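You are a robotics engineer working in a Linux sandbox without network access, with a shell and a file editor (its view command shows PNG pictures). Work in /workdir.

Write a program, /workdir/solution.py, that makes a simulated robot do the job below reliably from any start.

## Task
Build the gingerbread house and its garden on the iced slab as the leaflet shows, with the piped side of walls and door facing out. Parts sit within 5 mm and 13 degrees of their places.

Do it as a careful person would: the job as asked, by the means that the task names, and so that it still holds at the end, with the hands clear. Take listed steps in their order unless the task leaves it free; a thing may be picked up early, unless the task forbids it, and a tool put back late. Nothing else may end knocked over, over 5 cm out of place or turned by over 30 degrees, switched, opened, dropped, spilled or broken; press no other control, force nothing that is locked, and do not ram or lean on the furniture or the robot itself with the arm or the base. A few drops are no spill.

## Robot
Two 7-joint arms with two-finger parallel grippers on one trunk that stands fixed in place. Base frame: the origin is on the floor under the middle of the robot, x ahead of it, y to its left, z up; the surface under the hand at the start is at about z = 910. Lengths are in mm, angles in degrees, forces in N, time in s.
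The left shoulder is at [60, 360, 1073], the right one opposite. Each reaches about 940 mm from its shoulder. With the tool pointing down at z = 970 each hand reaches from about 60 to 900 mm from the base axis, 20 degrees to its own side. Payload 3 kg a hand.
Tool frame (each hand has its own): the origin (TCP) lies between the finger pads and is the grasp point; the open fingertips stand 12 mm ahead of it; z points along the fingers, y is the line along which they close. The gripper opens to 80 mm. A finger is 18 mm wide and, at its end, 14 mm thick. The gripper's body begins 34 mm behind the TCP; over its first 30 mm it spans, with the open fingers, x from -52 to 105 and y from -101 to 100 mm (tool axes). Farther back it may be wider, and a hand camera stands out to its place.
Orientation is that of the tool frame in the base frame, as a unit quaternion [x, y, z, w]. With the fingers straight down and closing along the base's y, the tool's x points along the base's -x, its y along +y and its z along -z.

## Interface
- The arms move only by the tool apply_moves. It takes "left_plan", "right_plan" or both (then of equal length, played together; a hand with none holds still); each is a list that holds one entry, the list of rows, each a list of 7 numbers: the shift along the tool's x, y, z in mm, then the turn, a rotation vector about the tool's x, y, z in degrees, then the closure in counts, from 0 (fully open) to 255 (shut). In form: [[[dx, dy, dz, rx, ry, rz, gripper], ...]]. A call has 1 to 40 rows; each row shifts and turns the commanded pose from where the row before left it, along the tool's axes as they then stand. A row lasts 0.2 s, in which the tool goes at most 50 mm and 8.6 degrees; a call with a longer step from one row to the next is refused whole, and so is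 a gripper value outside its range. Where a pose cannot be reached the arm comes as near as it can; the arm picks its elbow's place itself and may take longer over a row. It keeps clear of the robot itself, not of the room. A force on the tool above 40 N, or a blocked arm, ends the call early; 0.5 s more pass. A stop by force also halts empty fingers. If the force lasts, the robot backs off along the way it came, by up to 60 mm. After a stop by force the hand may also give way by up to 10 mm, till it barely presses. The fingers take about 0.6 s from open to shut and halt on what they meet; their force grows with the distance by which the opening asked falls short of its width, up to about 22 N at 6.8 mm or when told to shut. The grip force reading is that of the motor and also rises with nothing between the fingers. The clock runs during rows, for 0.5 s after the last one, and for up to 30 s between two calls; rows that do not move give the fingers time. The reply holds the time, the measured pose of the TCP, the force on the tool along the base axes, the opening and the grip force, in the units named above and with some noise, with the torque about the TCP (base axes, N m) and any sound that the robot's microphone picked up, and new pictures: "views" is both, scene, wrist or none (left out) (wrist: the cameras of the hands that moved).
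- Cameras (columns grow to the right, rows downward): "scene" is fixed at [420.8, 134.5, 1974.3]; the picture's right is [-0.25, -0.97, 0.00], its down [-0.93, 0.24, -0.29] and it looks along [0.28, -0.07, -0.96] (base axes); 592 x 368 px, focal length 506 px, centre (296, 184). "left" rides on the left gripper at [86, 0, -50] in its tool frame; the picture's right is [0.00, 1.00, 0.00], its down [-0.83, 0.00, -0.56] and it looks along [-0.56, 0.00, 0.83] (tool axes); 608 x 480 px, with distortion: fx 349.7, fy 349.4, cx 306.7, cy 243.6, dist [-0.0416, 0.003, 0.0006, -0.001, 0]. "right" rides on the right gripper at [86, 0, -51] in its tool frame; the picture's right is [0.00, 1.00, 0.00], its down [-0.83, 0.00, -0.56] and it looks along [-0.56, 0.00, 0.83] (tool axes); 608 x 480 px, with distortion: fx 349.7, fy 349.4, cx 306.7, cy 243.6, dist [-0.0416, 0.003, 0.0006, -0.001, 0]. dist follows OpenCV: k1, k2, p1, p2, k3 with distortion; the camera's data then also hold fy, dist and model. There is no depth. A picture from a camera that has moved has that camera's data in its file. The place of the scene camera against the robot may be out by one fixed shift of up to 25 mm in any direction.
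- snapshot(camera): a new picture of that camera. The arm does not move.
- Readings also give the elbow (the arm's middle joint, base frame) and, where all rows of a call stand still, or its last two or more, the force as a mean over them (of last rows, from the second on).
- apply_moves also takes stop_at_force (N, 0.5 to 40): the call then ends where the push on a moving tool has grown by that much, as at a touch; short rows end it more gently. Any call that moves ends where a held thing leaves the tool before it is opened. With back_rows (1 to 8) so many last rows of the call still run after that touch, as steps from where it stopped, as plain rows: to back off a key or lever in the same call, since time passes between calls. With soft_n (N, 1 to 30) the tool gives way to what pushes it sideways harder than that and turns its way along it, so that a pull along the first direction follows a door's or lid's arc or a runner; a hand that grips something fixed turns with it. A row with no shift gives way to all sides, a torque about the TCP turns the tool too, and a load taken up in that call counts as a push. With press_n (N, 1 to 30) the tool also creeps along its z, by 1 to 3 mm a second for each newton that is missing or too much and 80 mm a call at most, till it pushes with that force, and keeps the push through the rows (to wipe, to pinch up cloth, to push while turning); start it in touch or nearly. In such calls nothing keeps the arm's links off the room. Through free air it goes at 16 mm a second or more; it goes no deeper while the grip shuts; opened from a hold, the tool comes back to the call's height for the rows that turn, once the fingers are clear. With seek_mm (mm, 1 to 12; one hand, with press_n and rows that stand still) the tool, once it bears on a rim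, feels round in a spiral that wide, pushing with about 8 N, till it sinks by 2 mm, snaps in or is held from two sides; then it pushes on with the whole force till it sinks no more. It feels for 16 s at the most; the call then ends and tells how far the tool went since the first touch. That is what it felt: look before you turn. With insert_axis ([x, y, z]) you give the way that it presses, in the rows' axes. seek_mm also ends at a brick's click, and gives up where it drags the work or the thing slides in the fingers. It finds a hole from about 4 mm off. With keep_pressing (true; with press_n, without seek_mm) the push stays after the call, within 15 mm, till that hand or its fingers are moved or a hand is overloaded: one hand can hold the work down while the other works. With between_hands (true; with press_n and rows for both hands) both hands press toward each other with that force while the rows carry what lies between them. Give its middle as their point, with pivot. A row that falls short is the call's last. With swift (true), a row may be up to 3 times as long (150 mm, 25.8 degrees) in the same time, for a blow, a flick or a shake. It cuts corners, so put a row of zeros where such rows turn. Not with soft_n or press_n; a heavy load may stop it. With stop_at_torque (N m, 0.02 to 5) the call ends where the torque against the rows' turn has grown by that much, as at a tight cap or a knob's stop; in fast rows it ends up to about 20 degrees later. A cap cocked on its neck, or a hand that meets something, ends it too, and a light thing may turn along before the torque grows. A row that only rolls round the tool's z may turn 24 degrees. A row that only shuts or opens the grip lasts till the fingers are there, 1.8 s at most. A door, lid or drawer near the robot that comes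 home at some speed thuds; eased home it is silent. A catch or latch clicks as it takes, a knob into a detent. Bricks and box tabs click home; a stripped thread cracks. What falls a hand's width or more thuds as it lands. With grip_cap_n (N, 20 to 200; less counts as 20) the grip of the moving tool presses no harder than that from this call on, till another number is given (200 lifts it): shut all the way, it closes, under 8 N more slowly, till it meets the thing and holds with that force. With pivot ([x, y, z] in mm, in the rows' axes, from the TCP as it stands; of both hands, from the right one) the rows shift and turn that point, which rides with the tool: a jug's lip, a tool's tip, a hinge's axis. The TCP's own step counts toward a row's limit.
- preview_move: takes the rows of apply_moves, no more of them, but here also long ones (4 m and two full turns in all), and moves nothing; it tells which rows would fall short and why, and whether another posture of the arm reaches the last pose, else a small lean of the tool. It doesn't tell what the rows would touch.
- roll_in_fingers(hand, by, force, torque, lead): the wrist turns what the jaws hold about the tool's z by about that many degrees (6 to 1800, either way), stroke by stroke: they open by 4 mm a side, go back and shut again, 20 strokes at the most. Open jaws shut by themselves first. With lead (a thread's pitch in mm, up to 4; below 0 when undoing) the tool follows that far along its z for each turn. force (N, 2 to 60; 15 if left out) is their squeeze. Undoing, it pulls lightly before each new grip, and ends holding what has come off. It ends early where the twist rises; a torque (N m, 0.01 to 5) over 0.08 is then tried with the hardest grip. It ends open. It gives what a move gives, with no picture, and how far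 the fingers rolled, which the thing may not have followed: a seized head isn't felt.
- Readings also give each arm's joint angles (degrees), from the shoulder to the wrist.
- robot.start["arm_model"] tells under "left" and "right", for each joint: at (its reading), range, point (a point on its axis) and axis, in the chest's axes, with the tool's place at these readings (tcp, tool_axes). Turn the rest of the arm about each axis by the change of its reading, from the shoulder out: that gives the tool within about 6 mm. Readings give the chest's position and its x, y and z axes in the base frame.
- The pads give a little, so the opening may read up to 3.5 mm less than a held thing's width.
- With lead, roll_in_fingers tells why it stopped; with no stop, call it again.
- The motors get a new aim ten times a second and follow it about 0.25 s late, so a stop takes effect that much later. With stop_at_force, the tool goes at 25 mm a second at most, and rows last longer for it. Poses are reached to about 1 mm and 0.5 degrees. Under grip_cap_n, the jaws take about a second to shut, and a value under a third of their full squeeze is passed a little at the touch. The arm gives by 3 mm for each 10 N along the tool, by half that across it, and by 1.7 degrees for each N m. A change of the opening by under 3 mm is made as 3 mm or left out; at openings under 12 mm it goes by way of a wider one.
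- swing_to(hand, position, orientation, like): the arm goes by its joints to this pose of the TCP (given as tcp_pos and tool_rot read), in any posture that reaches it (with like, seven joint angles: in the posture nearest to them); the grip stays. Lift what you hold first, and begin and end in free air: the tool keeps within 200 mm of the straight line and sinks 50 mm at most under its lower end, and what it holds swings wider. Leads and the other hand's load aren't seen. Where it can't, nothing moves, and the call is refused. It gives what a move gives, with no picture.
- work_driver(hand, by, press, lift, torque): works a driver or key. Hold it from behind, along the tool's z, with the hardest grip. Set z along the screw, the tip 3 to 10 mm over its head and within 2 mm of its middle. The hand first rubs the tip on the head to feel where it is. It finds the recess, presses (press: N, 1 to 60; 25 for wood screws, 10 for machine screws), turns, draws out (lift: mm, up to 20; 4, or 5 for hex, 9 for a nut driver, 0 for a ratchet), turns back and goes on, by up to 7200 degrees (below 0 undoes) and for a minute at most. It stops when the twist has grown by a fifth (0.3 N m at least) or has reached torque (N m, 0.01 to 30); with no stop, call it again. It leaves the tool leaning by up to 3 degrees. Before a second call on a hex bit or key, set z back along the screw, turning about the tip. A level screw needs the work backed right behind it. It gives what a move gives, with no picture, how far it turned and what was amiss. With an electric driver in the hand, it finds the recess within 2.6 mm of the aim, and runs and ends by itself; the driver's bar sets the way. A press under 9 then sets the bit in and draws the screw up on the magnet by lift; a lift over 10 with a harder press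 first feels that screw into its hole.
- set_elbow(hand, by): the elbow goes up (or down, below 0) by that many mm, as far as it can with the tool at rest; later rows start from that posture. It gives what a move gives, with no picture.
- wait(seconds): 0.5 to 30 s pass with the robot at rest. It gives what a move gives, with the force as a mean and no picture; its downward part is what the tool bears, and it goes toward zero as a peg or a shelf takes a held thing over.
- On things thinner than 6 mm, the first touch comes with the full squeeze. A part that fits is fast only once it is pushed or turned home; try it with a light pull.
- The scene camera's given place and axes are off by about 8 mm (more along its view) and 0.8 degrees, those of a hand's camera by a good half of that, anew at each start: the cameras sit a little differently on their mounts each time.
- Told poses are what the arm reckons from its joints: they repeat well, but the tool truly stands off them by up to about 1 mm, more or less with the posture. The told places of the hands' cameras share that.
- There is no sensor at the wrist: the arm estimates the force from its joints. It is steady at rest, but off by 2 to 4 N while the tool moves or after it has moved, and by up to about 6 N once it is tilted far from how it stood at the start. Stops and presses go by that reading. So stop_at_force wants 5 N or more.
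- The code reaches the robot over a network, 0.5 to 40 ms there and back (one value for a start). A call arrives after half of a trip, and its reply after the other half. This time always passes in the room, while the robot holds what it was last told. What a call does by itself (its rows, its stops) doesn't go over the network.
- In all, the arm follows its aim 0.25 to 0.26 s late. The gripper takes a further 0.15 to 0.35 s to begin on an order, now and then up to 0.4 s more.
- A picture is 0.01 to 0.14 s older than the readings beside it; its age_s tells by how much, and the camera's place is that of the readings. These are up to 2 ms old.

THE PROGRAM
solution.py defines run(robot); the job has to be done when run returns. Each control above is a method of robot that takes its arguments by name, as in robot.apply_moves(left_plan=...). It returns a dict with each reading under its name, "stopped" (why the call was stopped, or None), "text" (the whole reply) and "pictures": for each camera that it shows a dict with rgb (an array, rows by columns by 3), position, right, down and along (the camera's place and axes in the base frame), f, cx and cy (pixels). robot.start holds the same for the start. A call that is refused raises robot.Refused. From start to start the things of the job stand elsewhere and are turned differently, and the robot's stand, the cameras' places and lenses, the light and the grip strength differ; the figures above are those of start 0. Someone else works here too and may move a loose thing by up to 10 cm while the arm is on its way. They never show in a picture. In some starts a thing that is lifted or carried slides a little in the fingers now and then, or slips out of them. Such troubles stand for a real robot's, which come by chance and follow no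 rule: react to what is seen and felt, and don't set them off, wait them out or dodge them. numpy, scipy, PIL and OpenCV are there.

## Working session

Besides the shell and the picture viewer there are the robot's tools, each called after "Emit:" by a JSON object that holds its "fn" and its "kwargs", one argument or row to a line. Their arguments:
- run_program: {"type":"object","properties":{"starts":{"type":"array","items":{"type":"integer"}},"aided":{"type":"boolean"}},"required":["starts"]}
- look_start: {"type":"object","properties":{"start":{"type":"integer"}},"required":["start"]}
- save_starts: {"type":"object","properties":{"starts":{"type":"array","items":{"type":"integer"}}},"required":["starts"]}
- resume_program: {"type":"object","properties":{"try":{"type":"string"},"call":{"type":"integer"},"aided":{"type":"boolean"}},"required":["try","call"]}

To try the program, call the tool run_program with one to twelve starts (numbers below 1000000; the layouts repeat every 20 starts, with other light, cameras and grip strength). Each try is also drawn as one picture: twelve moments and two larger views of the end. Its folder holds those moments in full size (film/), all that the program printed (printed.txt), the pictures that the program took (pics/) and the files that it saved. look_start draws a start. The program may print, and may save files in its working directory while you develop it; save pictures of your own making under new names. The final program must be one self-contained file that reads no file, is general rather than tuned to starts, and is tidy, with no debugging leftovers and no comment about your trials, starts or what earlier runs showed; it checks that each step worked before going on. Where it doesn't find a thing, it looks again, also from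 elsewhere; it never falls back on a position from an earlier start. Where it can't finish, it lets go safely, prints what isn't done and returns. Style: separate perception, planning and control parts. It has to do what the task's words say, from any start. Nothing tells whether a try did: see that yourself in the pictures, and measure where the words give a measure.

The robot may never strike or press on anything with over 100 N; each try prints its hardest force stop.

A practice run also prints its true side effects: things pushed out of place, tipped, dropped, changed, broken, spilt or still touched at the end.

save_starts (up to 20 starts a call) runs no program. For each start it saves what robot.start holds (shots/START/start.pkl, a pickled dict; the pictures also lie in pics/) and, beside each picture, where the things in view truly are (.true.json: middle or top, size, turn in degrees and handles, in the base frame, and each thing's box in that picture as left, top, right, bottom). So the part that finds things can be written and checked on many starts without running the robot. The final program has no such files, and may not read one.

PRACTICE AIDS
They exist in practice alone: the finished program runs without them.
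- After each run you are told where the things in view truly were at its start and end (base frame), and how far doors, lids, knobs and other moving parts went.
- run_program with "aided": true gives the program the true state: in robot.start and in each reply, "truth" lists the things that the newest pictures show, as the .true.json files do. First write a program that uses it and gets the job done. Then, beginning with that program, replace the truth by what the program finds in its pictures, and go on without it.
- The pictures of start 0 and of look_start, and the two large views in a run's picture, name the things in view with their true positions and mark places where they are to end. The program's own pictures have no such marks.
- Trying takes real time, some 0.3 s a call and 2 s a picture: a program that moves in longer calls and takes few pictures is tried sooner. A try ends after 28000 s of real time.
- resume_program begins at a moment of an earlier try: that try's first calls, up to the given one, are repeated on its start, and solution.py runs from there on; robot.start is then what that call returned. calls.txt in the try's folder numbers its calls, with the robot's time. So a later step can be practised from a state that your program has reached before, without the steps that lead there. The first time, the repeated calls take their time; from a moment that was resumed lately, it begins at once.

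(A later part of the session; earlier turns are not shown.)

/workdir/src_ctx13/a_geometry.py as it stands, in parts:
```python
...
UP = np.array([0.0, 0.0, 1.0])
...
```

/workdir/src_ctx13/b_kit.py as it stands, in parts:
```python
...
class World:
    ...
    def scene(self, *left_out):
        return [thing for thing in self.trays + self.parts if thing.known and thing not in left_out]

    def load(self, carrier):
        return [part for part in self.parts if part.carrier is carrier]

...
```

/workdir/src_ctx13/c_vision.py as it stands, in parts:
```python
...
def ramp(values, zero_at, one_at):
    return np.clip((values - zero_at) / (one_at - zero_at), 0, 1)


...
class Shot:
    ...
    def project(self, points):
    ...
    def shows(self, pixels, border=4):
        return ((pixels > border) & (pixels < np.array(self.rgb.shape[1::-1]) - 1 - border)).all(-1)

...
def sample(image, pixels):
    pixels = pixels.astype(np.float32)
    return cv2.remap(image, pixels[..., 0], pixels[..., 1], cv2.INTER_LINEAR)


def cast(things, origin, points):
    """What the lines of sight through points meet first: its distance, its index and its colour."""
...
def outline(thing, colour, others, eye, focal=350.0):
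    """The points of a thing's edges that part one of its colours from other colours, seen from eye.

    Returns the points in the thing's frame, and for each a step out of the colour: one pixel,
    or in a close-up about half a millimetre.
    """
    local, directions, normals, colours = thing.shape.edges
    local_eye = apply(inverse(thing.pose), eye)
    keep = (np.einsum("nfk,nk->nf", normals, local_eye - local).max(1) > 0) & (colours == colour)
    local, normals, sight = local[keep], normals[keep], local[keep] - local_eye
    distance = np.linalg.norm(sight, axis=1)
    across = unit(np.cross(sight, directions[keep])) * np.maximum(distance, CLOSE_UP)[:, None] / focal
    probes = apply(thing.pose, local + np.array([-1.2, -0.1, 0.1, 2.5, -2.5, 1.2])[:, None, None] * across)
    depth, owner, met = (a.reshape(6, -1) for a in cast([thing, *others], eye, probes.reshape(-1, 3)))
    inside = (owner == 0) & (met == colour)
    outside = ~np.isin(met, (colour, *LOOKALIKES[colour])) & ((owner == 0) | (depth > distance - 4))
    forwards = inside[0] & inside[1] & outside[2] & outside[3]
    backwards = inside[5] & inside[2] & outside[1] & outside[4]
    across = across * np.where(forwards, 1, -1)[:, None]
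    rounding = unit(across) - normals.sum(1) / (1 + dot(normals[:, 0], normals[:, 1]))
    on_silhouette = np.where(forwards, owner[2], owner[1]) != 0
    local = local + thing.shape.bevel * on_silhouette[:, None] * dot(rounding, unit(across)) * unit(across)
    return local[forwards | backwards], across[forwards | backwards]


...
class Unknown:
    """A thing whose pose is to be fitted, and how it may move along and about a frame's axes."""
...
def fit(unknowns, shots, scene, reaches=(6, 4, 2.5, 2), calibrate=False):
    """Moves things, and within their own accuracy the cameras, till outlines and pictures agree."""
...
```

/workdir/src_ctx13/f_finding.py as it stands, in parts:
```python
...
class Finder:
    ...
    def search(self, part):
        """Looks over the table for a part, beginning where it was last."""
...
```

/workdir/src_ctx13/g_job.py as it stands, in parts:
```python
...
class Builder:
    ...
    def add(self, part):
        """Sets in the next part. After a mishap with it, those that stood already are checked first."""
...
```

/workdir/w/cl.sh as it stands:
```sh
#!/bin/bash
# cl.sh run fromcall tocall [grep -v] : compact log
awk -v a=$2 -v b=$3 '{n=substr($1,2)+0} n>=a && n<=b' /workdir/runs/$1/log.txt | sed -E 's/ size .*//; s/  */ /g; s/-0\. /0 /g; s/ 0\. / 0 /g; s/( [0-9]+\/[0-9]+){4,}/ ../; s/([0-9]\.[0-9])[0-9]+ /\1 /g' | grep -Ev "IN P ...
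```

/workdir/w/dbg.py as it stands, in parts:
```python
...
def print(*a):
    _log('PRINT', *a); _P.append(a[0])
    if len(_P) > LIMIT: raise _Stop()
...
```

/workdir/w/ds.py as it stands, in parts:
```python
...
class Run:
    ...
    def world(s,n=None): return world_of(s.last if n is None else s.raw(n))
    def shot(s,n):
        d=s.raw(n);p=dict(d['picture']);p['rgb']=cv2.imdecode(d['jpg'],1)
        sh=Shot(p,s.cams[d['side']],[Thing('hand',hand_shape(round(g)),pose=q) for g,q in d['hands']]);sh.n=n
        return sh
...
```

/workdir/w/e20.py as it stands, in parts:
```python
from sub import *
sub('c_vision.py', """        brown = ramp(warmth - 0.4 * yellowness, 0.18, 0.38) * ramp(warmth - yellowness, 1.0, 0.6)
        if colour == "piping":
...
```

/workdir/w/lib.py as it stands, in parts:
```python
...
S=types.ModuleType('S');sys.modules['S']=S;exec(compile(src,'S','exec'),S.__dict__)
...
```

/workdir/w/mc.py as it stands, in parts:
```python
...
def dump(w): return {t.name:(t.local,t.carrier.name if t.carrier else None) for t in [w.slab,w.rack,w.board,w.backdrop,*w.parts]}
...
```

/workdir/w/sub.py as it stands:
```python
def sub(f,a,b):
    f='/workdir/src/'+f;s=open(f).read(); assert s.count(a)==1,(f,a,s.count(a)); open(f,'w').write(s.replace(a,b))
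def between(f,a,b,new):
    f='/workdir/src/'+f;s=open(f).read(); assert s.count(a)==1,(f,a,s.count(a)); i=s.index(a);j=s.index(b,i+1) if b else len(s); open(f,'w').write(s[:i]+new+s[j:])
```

View /workdir/pics/v.png

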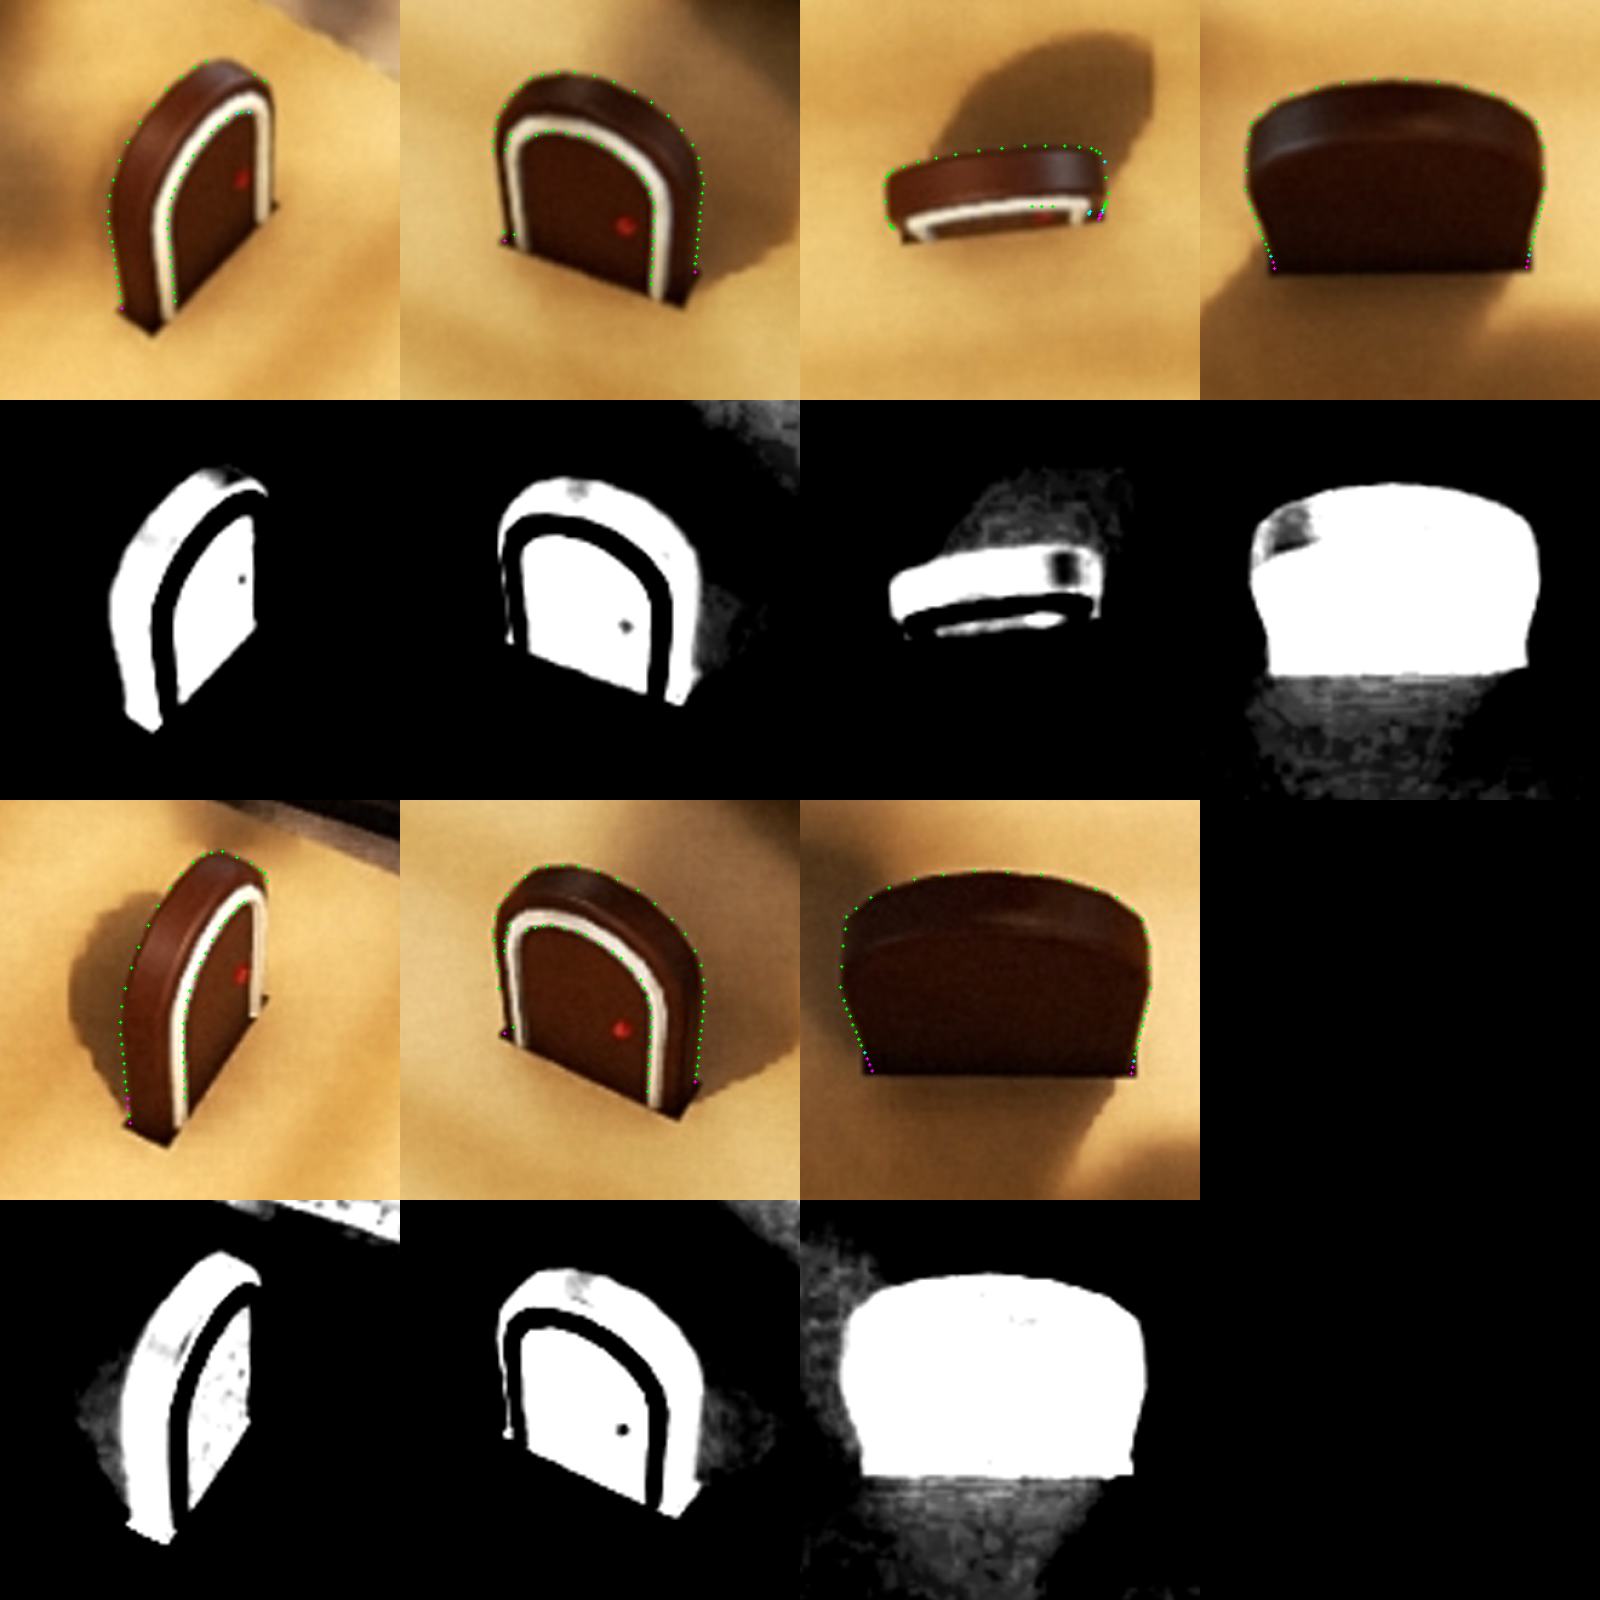

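```bash
cd /workdir/w; cat > t42.py <<'E'
"door cases: shots with a known door pose"
from ds import *
import re
cases=[]
for f in sorted(glob.glob('/workdir/runs/0[123]*/log.txt')):
    run=f.split('/')[-2]
    if int(run[:3])<17: continue
    try: r=Run(run)
    except Exception: continue
    seen=set()
    for l in open(f):
        m=re.search(r' fit \[([\d, ]+)\] door ',l)
        if not m: continue
        ns=tuple(int(x) for x in m.group(1).split(','))
        if ns in seen or len(ns)>4 or not all(n in r.d for n in ns): continue
        seen.add(ns);w=r.world(ns[-1]);p=w.parts[5]
        if not p.known: continue
        shots=[r.shot(n) for n in ns];u=Unknown(p,[2,2,2,3,3,3]);fit([u],shots,w.scene(),(5,3,2))
        if u.expected>30 and u.support>.5: cases.append((run,ns,p.pose))
pickle.dump(cases,open('doorcases.pkl','wb'));print(len(cases))
X=[];Y=[];rng=np.random.default_rng(0)
for run,ns,pose in cases:
    r=Run(run);w=r.world(ns[-1]);p=w.parts[5];p.pose=pose
    for n in ns:
        s=r.shot(n);e=s.pose[:3,3];P=p.middle+rng.normal(0,16,(1500,3));px=s.project(P);ok=s.shows(px);P,px=P[ok],px[ok]
        if not len(P): continue
        things=[p,*w.scene(p),*s.hands];step=2.5*max(np.linalg.norm(p.middle-e),170)/350
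        cs=np.array([cast(things,e,P+step*d)[2] for d in (0*UP,s.pose[:3,0],-s.pose[:3,0],s.pose[:3,1],-s.pose[:3,1])]);same=(cs==cs[0]).all(0)
        X.append(sample(cv2.GaussianBlur(s.rgb,(0,0),.6)*s.camera.gains,px[None])[0][same]);Y.append(cs[0][same])
pickle.dump((np.vstack(X),np.concatenate(Y)),open('doorpx.pkl','wb'))
E
time python t42.py; python - <<'E'
import pickle,numpy as np,cv2
X,Y=pickle.load(open('doorpx.pkl','rb'));L=np.log(X+12);wa,ye,g=L[:,0]-L[:,1],L[:,1]-L[:,2],X.mean(1)
ims=[]
for a,b,ra,rb in((wa,ye,(-.2,1),(-.2,1.1)),(wa-.6*ye,g,(-.5,.7),(0,250))):
    im=np.zeros((500,700,3))
    for names,col in((['cocoa'],(0,0,1)),(['wood'],(0,1,0)),(['white','','piping'],(1,0,0))):
        k=np.isin(Y,names);H=np.histogram2d(b[k],a[k],(125,175),(rb,ra))[0];im+=cv2.resize(np.log1p(H)/5,(700,500),interpolation=0)[::-1,:,None]*col
    im=np.uint8(np.clip(im,0,1)*255)
    for v in np.arange(-.4,1,.2): x=int((v-ra[0])/(ra[1]-ra[0])*700);cv2.putText(im,f'{v:.1f}',(x-10,495),0,.4,(255,255,255));cv2.line(im,(x,470),(x,480),(255,255,255))
    for v in np.linspace(*rb,14)[1:-1]: y=int(500-(v-rb[0])/(rb[1]-rb[0])*500);cv2.putText(im,f'{v:.1f}',(0,y+4),0,.4,(255,255,255))
    ims.append(im)
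cv2.imwrite('../pics/v.png',np.hstack(ims));print({k:(Y==k).sum() for k in set(Y)})
E
```

```text
143
{np.str_(''): np.int64(29507), np.str_('wood'): np.int64(176194), np.str_('dark'): np.int64(4044), np.str_('black'): np.int64(1576), np.str_('stripe'): np.int64(15), np.str_('white'): np.int64(53372), np.str_('piping'): np.int64(566), np.str_('brown'): np.int64(9885), np.str_('cocoa'): np.int64(147651), np.str_('hand'): np.int64(48226), np.str_('green'): np.int64(6)}
real	0m47.265s
user	0m46.435s
sys	0m0.940s
```

View /workdir/pics/v.png

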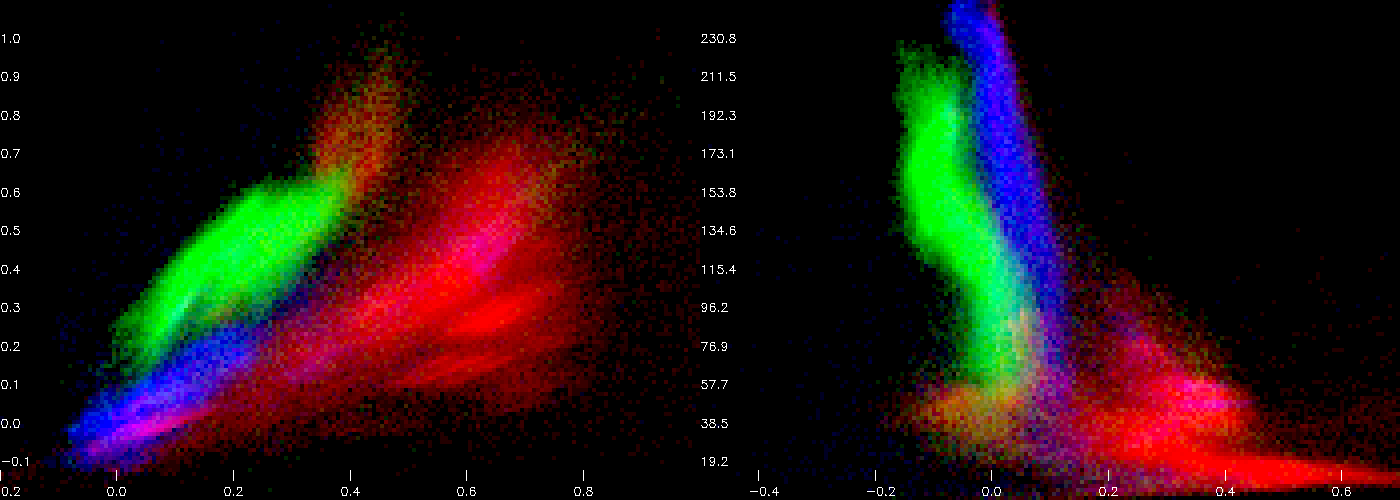

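```bash
cd /workdir/w; cat > t43.py <<'E'
from ds import *
R=[]
for run,ns,pose in pickle.load(open('doorcases.pkl','rb')):
    r=Run(run);w=r.world(ns[-1]);p=w.parts[5];p.pose=pose
    shots=[r.shot(n) for n in ns];u=Unknown(p,[2,2,2,3,3,3]);fit([u],shots,w.scene(),(5,3,2))
    per=[(sum(m.matched for m in u.matches if m.shot is s),sum(m.expected for m in u.matches if m.shot is s)) for s in shots]
    R.append((u.support,min([a/b for a,b in per if b>15] or [1]),u.expected,np.linalg.norm(u.offset.value[:3])))
    if u.support<.68 or R[-1][1]<.5: print(run,ns,per)
print(np.percentile(R,[0,5,25,50,75,100],axis=0).T)
E
python t43.py | tail -4; cat > e32.py <<'E'
from sub import *
between('c_vision.py','''        rust, not_red = ''','''    if colour == "red"''','''        not_red = ramp(warmth - yellowness, 1.0, 0.6)
        brown = ramp(warmth - 0.4 * yellowness, 0.18, 0.38) * not_red
        cocoa = ramp(warmth - 0.6 * yellowness, 0.1, 0.24) * ramp(grey, 140, 100) * not_red
        return {"brown": brown, "cocoa": cocoa, "piping": 1 - np.max([brown, cocoa, ramp(grey, 55, 30)], 0)}[colour]
''')
E
python e32.py; python t43.py | tail -4;  cat > e33.py <<'E'
from sub import *
sub('c_vision.py','''    forwards = inside[0] & inside[1] & outside[2] & outside[3]
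    backwards = inside[5] & inside[2] & outside[1] & outside[4]
''','''    outshone = (met == "piping") & (colour == "cocoa")
    forwards = inside[0] & inside[1] & outside[2] & outside[3] & ~outshone[4]
    backwards = inside[5] & inside[2] & outside[1] & outside[4] & ~outshone[3]
''')
E
python e33.py; python t43.py
```

```text
[[  0.39   0.53   0.7    0.81   0.9    1.  ]
 [  0.     0.24   0.6    0.75   0.85   1.  ]
 [ 31.    35.    55.    71.   187.5  454.  ]
 [  0.     0.     0.01   0.06   0.25   2.45]]
[[  0.04   0.17   0.65   0.75   0.85   1.  ]
 [  0.     0.     0.49   0.67   0.79   1.  ]
 [ 25.    34.    54.    71.   187.   446.  ]
 [  0.     0.02   0.08   0.17   0.49   4.04]]
017_start107 (118, 119) [(20, 36), (26, 36)]
023_start131 (116, 117) [(15, 33), (26, 26)]
023_start131 (118, 119) [(12, 27), (25, 26)]
023_start139 (115, 116) [(16, 33), (36, 36)]
024_start121 (108, 109) [(11, 32), (27, 27)]
024_start121 (110, 111) [(5, 31), (25, 25)]
024_start126 (146, 147) [(0, 20), (29, 29)]
027_start129 (101, 102) [(11, 28), (25, 28)]
027_start134 (108, 109) [(4, 27), (26, 27)]
028_start143 (105, 106) [(5, 26), (32, 33)]
028_start143 (107, 108) [(0, 23), (34, 35)]
028_start155 (110, 111) [(12, 26), (29, 29)]
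035_start132 (224, 225, 226, 227) [(0, 16), (7, 21), (0, 2), (1, 8)]
035_start132 (246, 247, 248, 249) [(0, 19), (1, 20), (5, 23), (1, 34)]
035_start132 (309, 310, 311, 312) [(0, 15), (0, 29), (3, 13), (0, 26)]
035_start132 (317, 318, 319, 320) [(0, 18), (2, 18), (4, 22), (0, 20)]
035_start132 (330, 331, 332) [(0, 18), (2, 17), (1, 23)]
035_start132 (342, 343, 344, 345) [(14, 17), (13, 20), (15, 27), (14, 24)]
035_start132 (363, 364, 365, 366) [(0, 15), (4, 18), (0, 1), (0, 8)]
035_start137 (147, 148, 149, 150) [(33, 71), (75, 93), (93, 95), (56, 81)]
035_start137 (160,) [(22, 41)]
035_start137 (162, 163) [(41, 46), (31, 63)]
035_start137 (164, 165) [(3, 6), (32, 50)]
035_start137 (166, 167) [(2, 7), (28, 51)]
035_start137 (171, 172) [(31, 42), (29, 62)]
035_start137 (173, 174) [(1, 5), (29, 50)]
035_start137 (309, 310, 311, 312) [(0, 10), (7, 15), (1, 2), (0, 5)]
035_start137 (313, 314, 315, 316) [(0, 32), (26, 31), (5, 23), (1, 24)]
035_start137 (330, 331, 332, 333) [(0, 11), (5, 10), (2, 2), (0, 2)]
035_start137 (485, 486, 487, 488) [(0, 20), (4, 20), (15, 23), (0, 34)]
035_start137 (499, 500, 501, 502) [(0, 20), (6, 20), (13, 24), (0, 38)]
035_start137 (509, 510, 511, 512) [(0, 20), (5, 20), (12, 23), (0, 34)]
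035_start137 (523, 524, 525, 526) [(0, 19), (6, 18), (13, 23), (2, 25)]
035_start137 (537, 538, 539, 540) [(0, 19), (3, 19), (12, 23), (2, 37)]
035_start137 (541, 542, 543, 544) [(0, 9), (0, 4), (3, 5), (1, 9)]
035_start145 (152, 153) [(3, 25), (16, 23)]
035_start145 (169, 170) [(4, 23), (13, 22)]
035_start145 (214, 215, 216, 217) [(18, 22), (13, 22), (20, 29), (15, 29)]
035_start145 (231, 232, 233, 234) [(24, 40), (27, 48), (44, 60), (30, 46)]
036_start150 (177, 178) [(7, 20), (23, 31)]
036_start150 (179, 180) [(0, 14), (32, 34)]
036_start151 (135, 136, 137, 138) [(49, 77), (24, 76), (92, 121), (38, 43)]
036_start151 (148, 149, 150, 151) [(51, 72), (25, 68), (97, 120), (72, 77)]
036_start151 (166, 167, 168, 169) [(36, 72), (23, 68), (93, 110), (74, 98)]
036_start152 (131, 132) [(11, 26), (36, 36)]
036_start153 (117, 118, 119, 120) [(48, 56), (54, 77), (30, 67), (42, 44)]
036_start153 (137, 138, 139, 140) [(61, 92), (54, 73), (56, 66), (13, 45)]
036_start153 (150, 151, 152, 153) [(60, 85), (55, 72), (56, 66), (8, 38)]
[[  0.04   0.17   0.65   0.78   0.87   1.  ]
 [  0.     0.     0.5    0.67   0.83   1.  ]
 [ 25.    32.1   53.    69.   178.   444.  ]
 [  0.     0.02   0.08   0.17   0.49   4.04]]
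```

```bash
cd /workdir/w; cat > t44.py <<'E'
from ds import *
old=S.colour_cue
def mk(a,b,d0,lo,hi,g1,pip):
    def cue(rgb,colour):
        if colour not in('cocoa','piping'): return old(rgb,colour)
        r,g,bl=np.moveaxis(np.log(rgb+12),-1,0);w,y=r-g,g-bl;grey=rgb.mean(2);nr=ramp(w-y,1,.6)
        c=ramp(w-a*y+b*ramp(grey,d0,0),lo,hi)*nr*(ramp(grey,g1+40,g1) if g1 else 1)
        return c if colour=='cocoa' else 1-np.max([ramp(w-.4*y,.18,.38)*nr,c*pip,ramp(grey,55,30)],0)
    return cue
V=eval(sys.argv[1]);R=[[] for v in V];names=[]
for run,ns,pose in pickle.load(open('doorcases.pkl','rb')):
    r=Run(run);w=r.world(ns[-1]);p=w.parts[5];shots=[r.shot(n) for n in ns];names.append((run,ns))
    for v,o in zip(V,R):
        S.colour_cue=mk(*v);p.pose=pose
        for s in shots: s.cues={};s.error.value=np.zeros(6)
        u=Unknown(p,[2,2,2,3,3,3]);fit([u],shots,w.scene(),(3,2))
        per=[(sum(m.matched for m in u.matches if m.shot is s),sum(m.expected for m in u.matches if m.shot is s)) for s in shots]
        o.append((u.support,min([a/b for a,b in per if b>15] or [1])))
for v,o in zip(V,R): print(v,np.percentile(o,[2,5,10,25,50],axis=0).T.ravel(),np.mean(o,0))
E
export OMP_NUM_THREADS=1; (python t44.py "[(.4,.3,100,.2,.45,0,0),(.4,.3,100,.2,.45,0,1),(.6,.3,100,.14,.34,0,1),(.6,.3,100,.14,.34,0,0),(.6,.2,100,.12,.28,100,1)]" > o1.txt & python t44.py "[(.6,.3,70,.1,.28,0,1),(.6,.4,130,.2,.4,0,1),(.6,.4,70,.1,.3,110,1),(.8,.3,100,.06,.26,110,1),(.5,.4,130,.24,.44,0,1)]" > o2.txt; wait); cat o1.txt o2.txt
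```

```text
(0.4, 0.3, 100, 0.2, 0.45, 0, 0) [0.5  0.53 0.58 0.71 0.83 0.17 0.24 0.35 0.58 0.76] [0.8  0.71]
(0.4, 0.3, 100, 0.2, 0.45, 0, 1) [0.5  0.53 0.58 0.72 0.83 0.17 0.24 0.36 0.62 0.77] [0.81 0.71]
(0.6, 0.3, 100, 0.14, 0.34, 0, 1) [0.28 0.35 0.48 0.76 0.85 0.03 0.08 0.34 0.62 0.8 ] [0.8  0.71]
(0.6, 0.3, 100, 0.14, 0.34, 0, 0) [0.28 0.35 0.48 0.72 0.85 0.03 0.08 0.33 0.57 0.78] [0.79 0.7 ]
(0.6, 0.2, 100, 0.12, 0.28, 100, 1) [0.18 0.27 0.45 0.74 0.85 0.   0.05 0.2  0.61 0.78] [0.79 0.7 ]
(0.6, 0.3, 70, 0.1, 0.28, 0, 1) [0.29 0.33 0.5  0.73 0.84 0.   0.08 0.24 0.59 0.78] [0.8 0.7]
(0.6, 0.4, 130, 0.2, 0.4, 0, 1) [0.41 0.44 0.55 0.78 0.85 0.08 0.11 0.39 0.66 0.79] [0.82 0.73]
(0.6, 0.4, 70, 0.1, 0.3, 110, 1) [0.38 0.43 0.52 0.73 0.85 0.07 0.12 0.27 0.62 0.79] [0.81 0.72]
(0.8, 0.3, 100, 0.06, 0.26, 110, 1) [0.15 0.24 0.43 0.78 0.85 0.   0.   0.18 0.67 0.81] [0.8  0.72]
(0.5, 0.4, 130, 0.24, 0.44, 0, 1) [0.49 0.54 0.63 0.78 0.86 0.18 0.26 0.41 0.66 0.81] [0.83 0.74]
```

```bash
cd /workdir/w; export OMP_NUM_THREADS=1; (python t44.py "[(.5,.5,130,.26,.46,0,1),(.5,.45,160,.28,.48,0,1),(.55,.5,120,.22,.42,0,1),(.5,.6,130,.32,.52,0,1),(.6,.6,130,.28,.48,0,1)]" > o1.txt & python t44.py "[(.5,.5,160,.32,.52,0,1),(.6,.6,160,.34,.54,0,1),(.4,.5,130,.32,.52,0,1),(.5,.4,130,.24,.4,0,1),(.5,.7,130,.36,.6,0,1)]" > o2.txt; wait); cat o1.txt o2.txt
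```

```text
(0.5, 0.5, 130, 0.26, 0.46, 0, 1) [0.55 0.6  0.67 0.79 0.86 0.32 0.38 0.52 0.69 0.81] [0.85 0.77]
(0.5, 0.45, 160, 0.28, 0.48, 0, 1) [0.52 0.58 0.65 0.79 0.86 0.25 0.34 0.5  0.66 0.81] [0.84 0.76]
(0.55, 0.5, 120, 0.22, 0.42, 0, 1) [0.54 0.61 0.68 0.8  0.86 0.29 0.37 0.5  0.71 0.81] [0.85 0.77]
(0.5, 0.6, 130, 0.32, 0.52, 0, 1) [0.56 0.63 0.69 0.79 0.87 0.29 0.46 0.52 0.69 0.81] [0.85 0.77]
(0.6, 0.6, 130, 0.28, 0.48, 0, 1) [0.52 0.59 0.67 0.79 0.86 0.22 0.32 0.5  0.71 0.81] [0.85 0.77]
(0.5, 0.5, 160, 0.32, 0.52, 0, 1) [0.52 0.58 0.65 0.79 0.85 0.25 0.35 0.5  0.68 0.81] [0.84 0.76]
(0.6, 0.6, 160, 0.34, 0.54, 0, 1) [0.5  0.55 0.62 0.79 0.85 0.15 0.22 0.43 0.7  0.81] [0.84 0.75]
(0.4, 0.5, 130, 0.32, 0.52, 0, 1) [0.55 0.64 0.68 0.78 0.86 0.23 0.46 0.53 0.68 0.81] [0.85 0.77]
(0.5, 0.4, 130, 0.24, 0.4, 0, 1) [0.5  0.58 0.66 0.79 0.86 0.23 0.34 0.5  0.7  0.81] [0.84 0.76]
(0.5, 0.7, 130, 0.36, 0.6, 0, 1) [0.55 0.65 0.69 0.79 0.86 0.29 0.44 0.53 0.69 0.81] [0.85 0.77]
```

```bash
cd /workdir/w; cat > e34.py <<'E'
from sub import *
sub('c_vision.py','ramp(warmth - 0.6 * yellowness, 0.1, 0.24) * ramp(grey, 140, 100) * not_red','ramp(warmth - 0.5 * yellowness + 0.6 * ramp(grey, 130, 0), 0.32, 0.52) * not_red')
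E
python e34.py; cat > t45.py <<'E'
"support of all logged fits with the present source, against the logged ones"
from ds import *
import re,collections
R=collections.defaultdict(list)
for run in sys.argv[2:]:
    r=Run(run);seen=set()
    for l in open(f'/workdir/runs/{run}/log.txt'):
        m=re.search(r' fit \[([\d, ]+)\] ([a-z ]+) ([\d/+]+) ',l)
        if not m or not re.search(sys.argv[1],m.group(2)): continue
        ns=tuple(int(x) for x in m.group(1).split(','))
        if ns in seen or len(ns)>6 or not all(n in r.d for n in ns): continue
        seen.add(ns);a,b=np.sum([[int(x) for x in k.split('/')] for k in m.group(3).split('+')],0)
        if b<30 or a<.5*b: continue
        w=r.world(ns[-1]);p=[q for q in w.parts if q.name==m.group(2)][0]
        if not p.known: continue
        u=Unknown(p,[2,2,2,3,3,3]);fit([u],[r.shot(n) for n in ns],w.scene(),(5,3,2));R[p.name.split()[-1]].append(u.support)
for k,v in R.items(): print(k,len(v),np.percentile(v,[0,2,10,50]),f'{np.mean(v):.3f}')
E
mkdir -p old; sed 's#/workdir/src/#/workdir/src_ctx13/#' lib.py > old/lib.py; cp ds.py t45.py old/; export OMP_NUM_THREADS=1; RR="028_start155 036_start152 036_start153 027_start134"; (python t45.py 'gable|wall|fence|chimney|roof|door' $RR > o1.txt & (cd old; python t45.py 'gable|wall|fence|chimney|roof|door' $RR > ../o2.txt); wait); paste o1.txt o2.txt
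```

```text
gable 65 [0.66 0.74 0.8  0.91] 0.889	gable 65 [0.64 0.73 0.8  0.9 ] 0.888
wall 39 [0.68 0.69 0.77 0.93] 0.908	wall 39 [0.67 0.73 0.79 0.93] 0.911
chimney 22 [0.69 0.69 0.74 0.81] 0.807	chimney 22 [0.69 0.71 0.75 0.82] 0.817
door 12 [0.69 0.69 0.71 0.87] 0.840	door 12 [0.64 0.65 0.67 0.83] 0.797
panel 39 [0.64 0.65 0.69 0.81] 0.809	panel 39 [0.66 0.69 0.74 0.81] 0.818
fence 46 [0.52 0.67 0.74 0.87] 0.842	fence 46 [0.72 0.73 0.77 0.86] 0.851
```

```bash
cd /workdir/w; W=250 ./cl.sh 036_start152 505 625 "measured|holds" | head -40; for x in "036_start150 1002" "036_start153 297"; do set -- $x; grep -E "^\[$2 " ../runs/$1/log.txt | cut -c1-200; done; grep -E "^\[656 " ../runs/036_start153/log.txt | cut -c1-220 | head
```

```text
[508 152s] feel right short 1.4 [ 0.5 -2.9 1.5]
[519 153s] ===== set in the left roof panel
[523 153s] recognise [151, 152] left roof panel 0.8 632/713 115/264 [ 824.8 -229.4 944.12] x [ 1. 0 0.01] z [-0.0 0 1. ] belief-truth [-0.2 0.5 0.12]
[523 155s] plan left roof panel | right g2.5 c0.6 gap36 at[-4.4 0 25.39] z[ 0.4 0 -0.88] | right g2.5 c0.4 gap36 at[-4.4 0 25.39] z[ 0.4 -0.5 -0.7 ]
[529 155s] feel right short 0.7 [ 1.3 -3.2 2.4]
[538 156s] DROP at [ 741.1 -50.2 1055.64]
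[539 156s] PRINT Setback (lowering the left roof panel): forced drop.
[543 156s] PRINT Setback (set in the left roof panel): it slipped out of the fingers.
[543 156s] ===== set in the left roof panel
[549 164s] recognise [155, 156, 157] left roof panel 0.4 .. [779.3 -96.8 918.35] x [ 0.4 -0.9 -0.14] z [-0.2 0.0 -0.96] belief-truth [ -4.6 1.1 -16.65]
[549 180s] recognise [155, 156, 157] left roof panel 0.4 .. [779.3 -96.9 918.37] x [-0.4 0.9 0.14] z [-0.2 0.0 -0.96] belief-truth [ -4.6 1.0 -16.63]
[561 190s] recognise [161, 162, 163] left roof panel 0.8 .. [784.2 -97.2 935.9 ] x [-0.4 0.9 0.14] z [ 0.2 -0.0 0.96] belief-truth [0.2 0.7 0.9 ]
[581 206s] recognise [170, 171, 172] left roof panel 0.8 .. [784.1 -97.4 935.82] x [-0.4 0.9 0.14] z [ 0.2 -0.0 0.96] belief-truth [0.1 0.5 0.82]
[581 208s] plan left roof panel | right g3.1 c0.5 gap36 at[ 5.0 -2.9 24.49] z[-0.1 0.6 -0.76] | right g3.1 c1.6 gap36 at[ 5.0 -2.9 24.49] z[ 0.4 -0.7 -0.44]
[587 209s] TEXT ["stopped in row 8 (right hand): the force on the tool changed by as much as was asked; the commanded pose now lies on the row's line, as far along as the tool got"]
[587 209s] feel right short 6.3 [ 0.1 -1.3 -0.9]
[588 209s] PRINT Setback (set in the left roof panel): the fingers met something on their way to it.
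[588 209s] ===== set in the left roof panel
[595 216s] recognise [174, 175, 176] left roof panel 0.8 .. [784.2 -97.4 935.73] x [-0.4 0.9 0.14] z [ 0.2 -0.0 0.96] belief-truth [0.2 0.6 0.73]
[615 232s] recognise [183, 184, 185] left roof panel 0.8 .. [784.2 -97.2 935.86] x [-0.4 0.9 0.14] z [ 0.2 -0.0 0.96] belief-truth [0.2 0.7 0.86]
[615 234s] plan left roof panel | right g3.1 c0.5 gap36 at[ 5.0 -2.9 24.49] z[-0.1 0.6 -0.76] | right g3.1 c1.6 gap36 at[ 5.0 -2.9 24.49] z[ 0.4 -0.7 -0.44]
[621 234s] TEXT ["stopped in row 8 (right hand): the force on the tool changed by as much as was asked; the commanded pose now lies on the row's line, as far along as the tool got"]
[621 234s] feel right short 6.2 [ 0.5 -4.4 0.2]
[622 234s] PRINT Setback (set in the left roof panel): the fingers met something on their way to it.
[622 234s] PRINT FAILED set in the left roof panel
[622 234s] ===== set in the wafer roll
[1002 294s]   fit [296, 297, 298, 299] red gumdrop 36/38+49/49+46/47+0/55 d[ 0.05 -0.02 -0.12  0.34  0.34 -1.73]
[1002 294s] PRINT Setback (set in the red gumdrop): it is no longer where it was.
[1002 294s] ===== set in the red gumdrop
[297 85s]   fit [90, 91, 92] chimney 153/183+131/171+26/94 d[-0.14 -0.03  0.14 -0.04 -0.02 -0.06]
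[297 85s] PRINT Setback (set in the chimney): it is no longer where it was.
[297 85s] ===== set in the chimney
[656 239s]   fit [200, 201, 202, 203, 204, 205] slab 403/403+405/405+393/404+388/388+395/407+365/387 d[-0.12  0.53 -0.   -0.   -0.    0.06]
[656 240s]   fit [200, 201, 202, 203, 204, 205] plain gable 37/42+38/39+40/41+24/24+39/41+10/10 d[ 0.42 -0.58 -0.21 -0.02  0.06 -0.24] slab 403/403+405/405+392/404+388/388+395/407+365/387 d[-0.01  0.01 -0.   -0.   -0.   
[656 240s]   IN PLACE plain gable True [0.76 0.24] [ 0.43 -0.59 -0.21] belief-truth [ 0.47 -0.84  0.29] size [126.0, 7.0, 93.0]
[656 241s]   fit [200, 201, 202, 203, 204, 205] star gable 4/28+62/62+70/77+84/84+59/68+8/8 d[-0.02 -0.02 -0.24 -0.07 -0.25  0.08] slab 403/403+404/404+393/405+387/387+395/407+364/386 d[ 0.02 -0.01 -0.   -0.   -0.   -0. 
[656 241s]   IN PLACE star gable True [0.25 0.27] [-0.03 -0.01 -0.24] belief-truth [ 0.03 -0.32  0.26] size [126.0, 7.0, 93.0]
[656 242s]   fit [200, 201, 202, 203, 204, 205] left side wall 34/34+0/6+0/0+0/0+0/0+19/19 d[ 1.96 -2.48 -5.55  2.39  0.92 -0.08] slab 433/433+422/422+393/405+387/387+395/407+364/386 d[-0.02  0.01  0.   -0.   -0.   -0.  
[656 242s]   IN PLACE left side wall False [6.4  2.56] [ 2.01 -2.47 -5.55] belief-truth [ 2.55 -3.26 -5.55] size [75.0, 7.0, 56.0]
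[656 243s]   fit [200, 201, 202, 203, 204, 205] right side wall 0/0+0/0+6/6+0/0+17/18+26/26 d[ 0.05 -0.87  0.92 -0.59  0.72 -0.36] slab 433/433+422/422+393/400+387/387+395/400+364/375 d[ 0.01 -0.01 -0.   -0.   -0.    0. 
[656 243s]   IN PLACE right side wall True [1.26 1.  ] [ 0.04 -0.86  0.92] belief-truth [ 0.57 -0.64  0.92] size [75.0, 7.0, 56.0]
[656 245s]   fit [200, 201, 202, 203, 204, 205] chimney 39/51+100/115+58/62+65/72+81/84+115/134 d[ 0.11 -0.51  0.83 -0.03 -0.03  0.48] slab 433/433+422/422+393/400+387/387+394/400+364/374 d[ 0.01 -0.01  0.   -0.   -0.   
```

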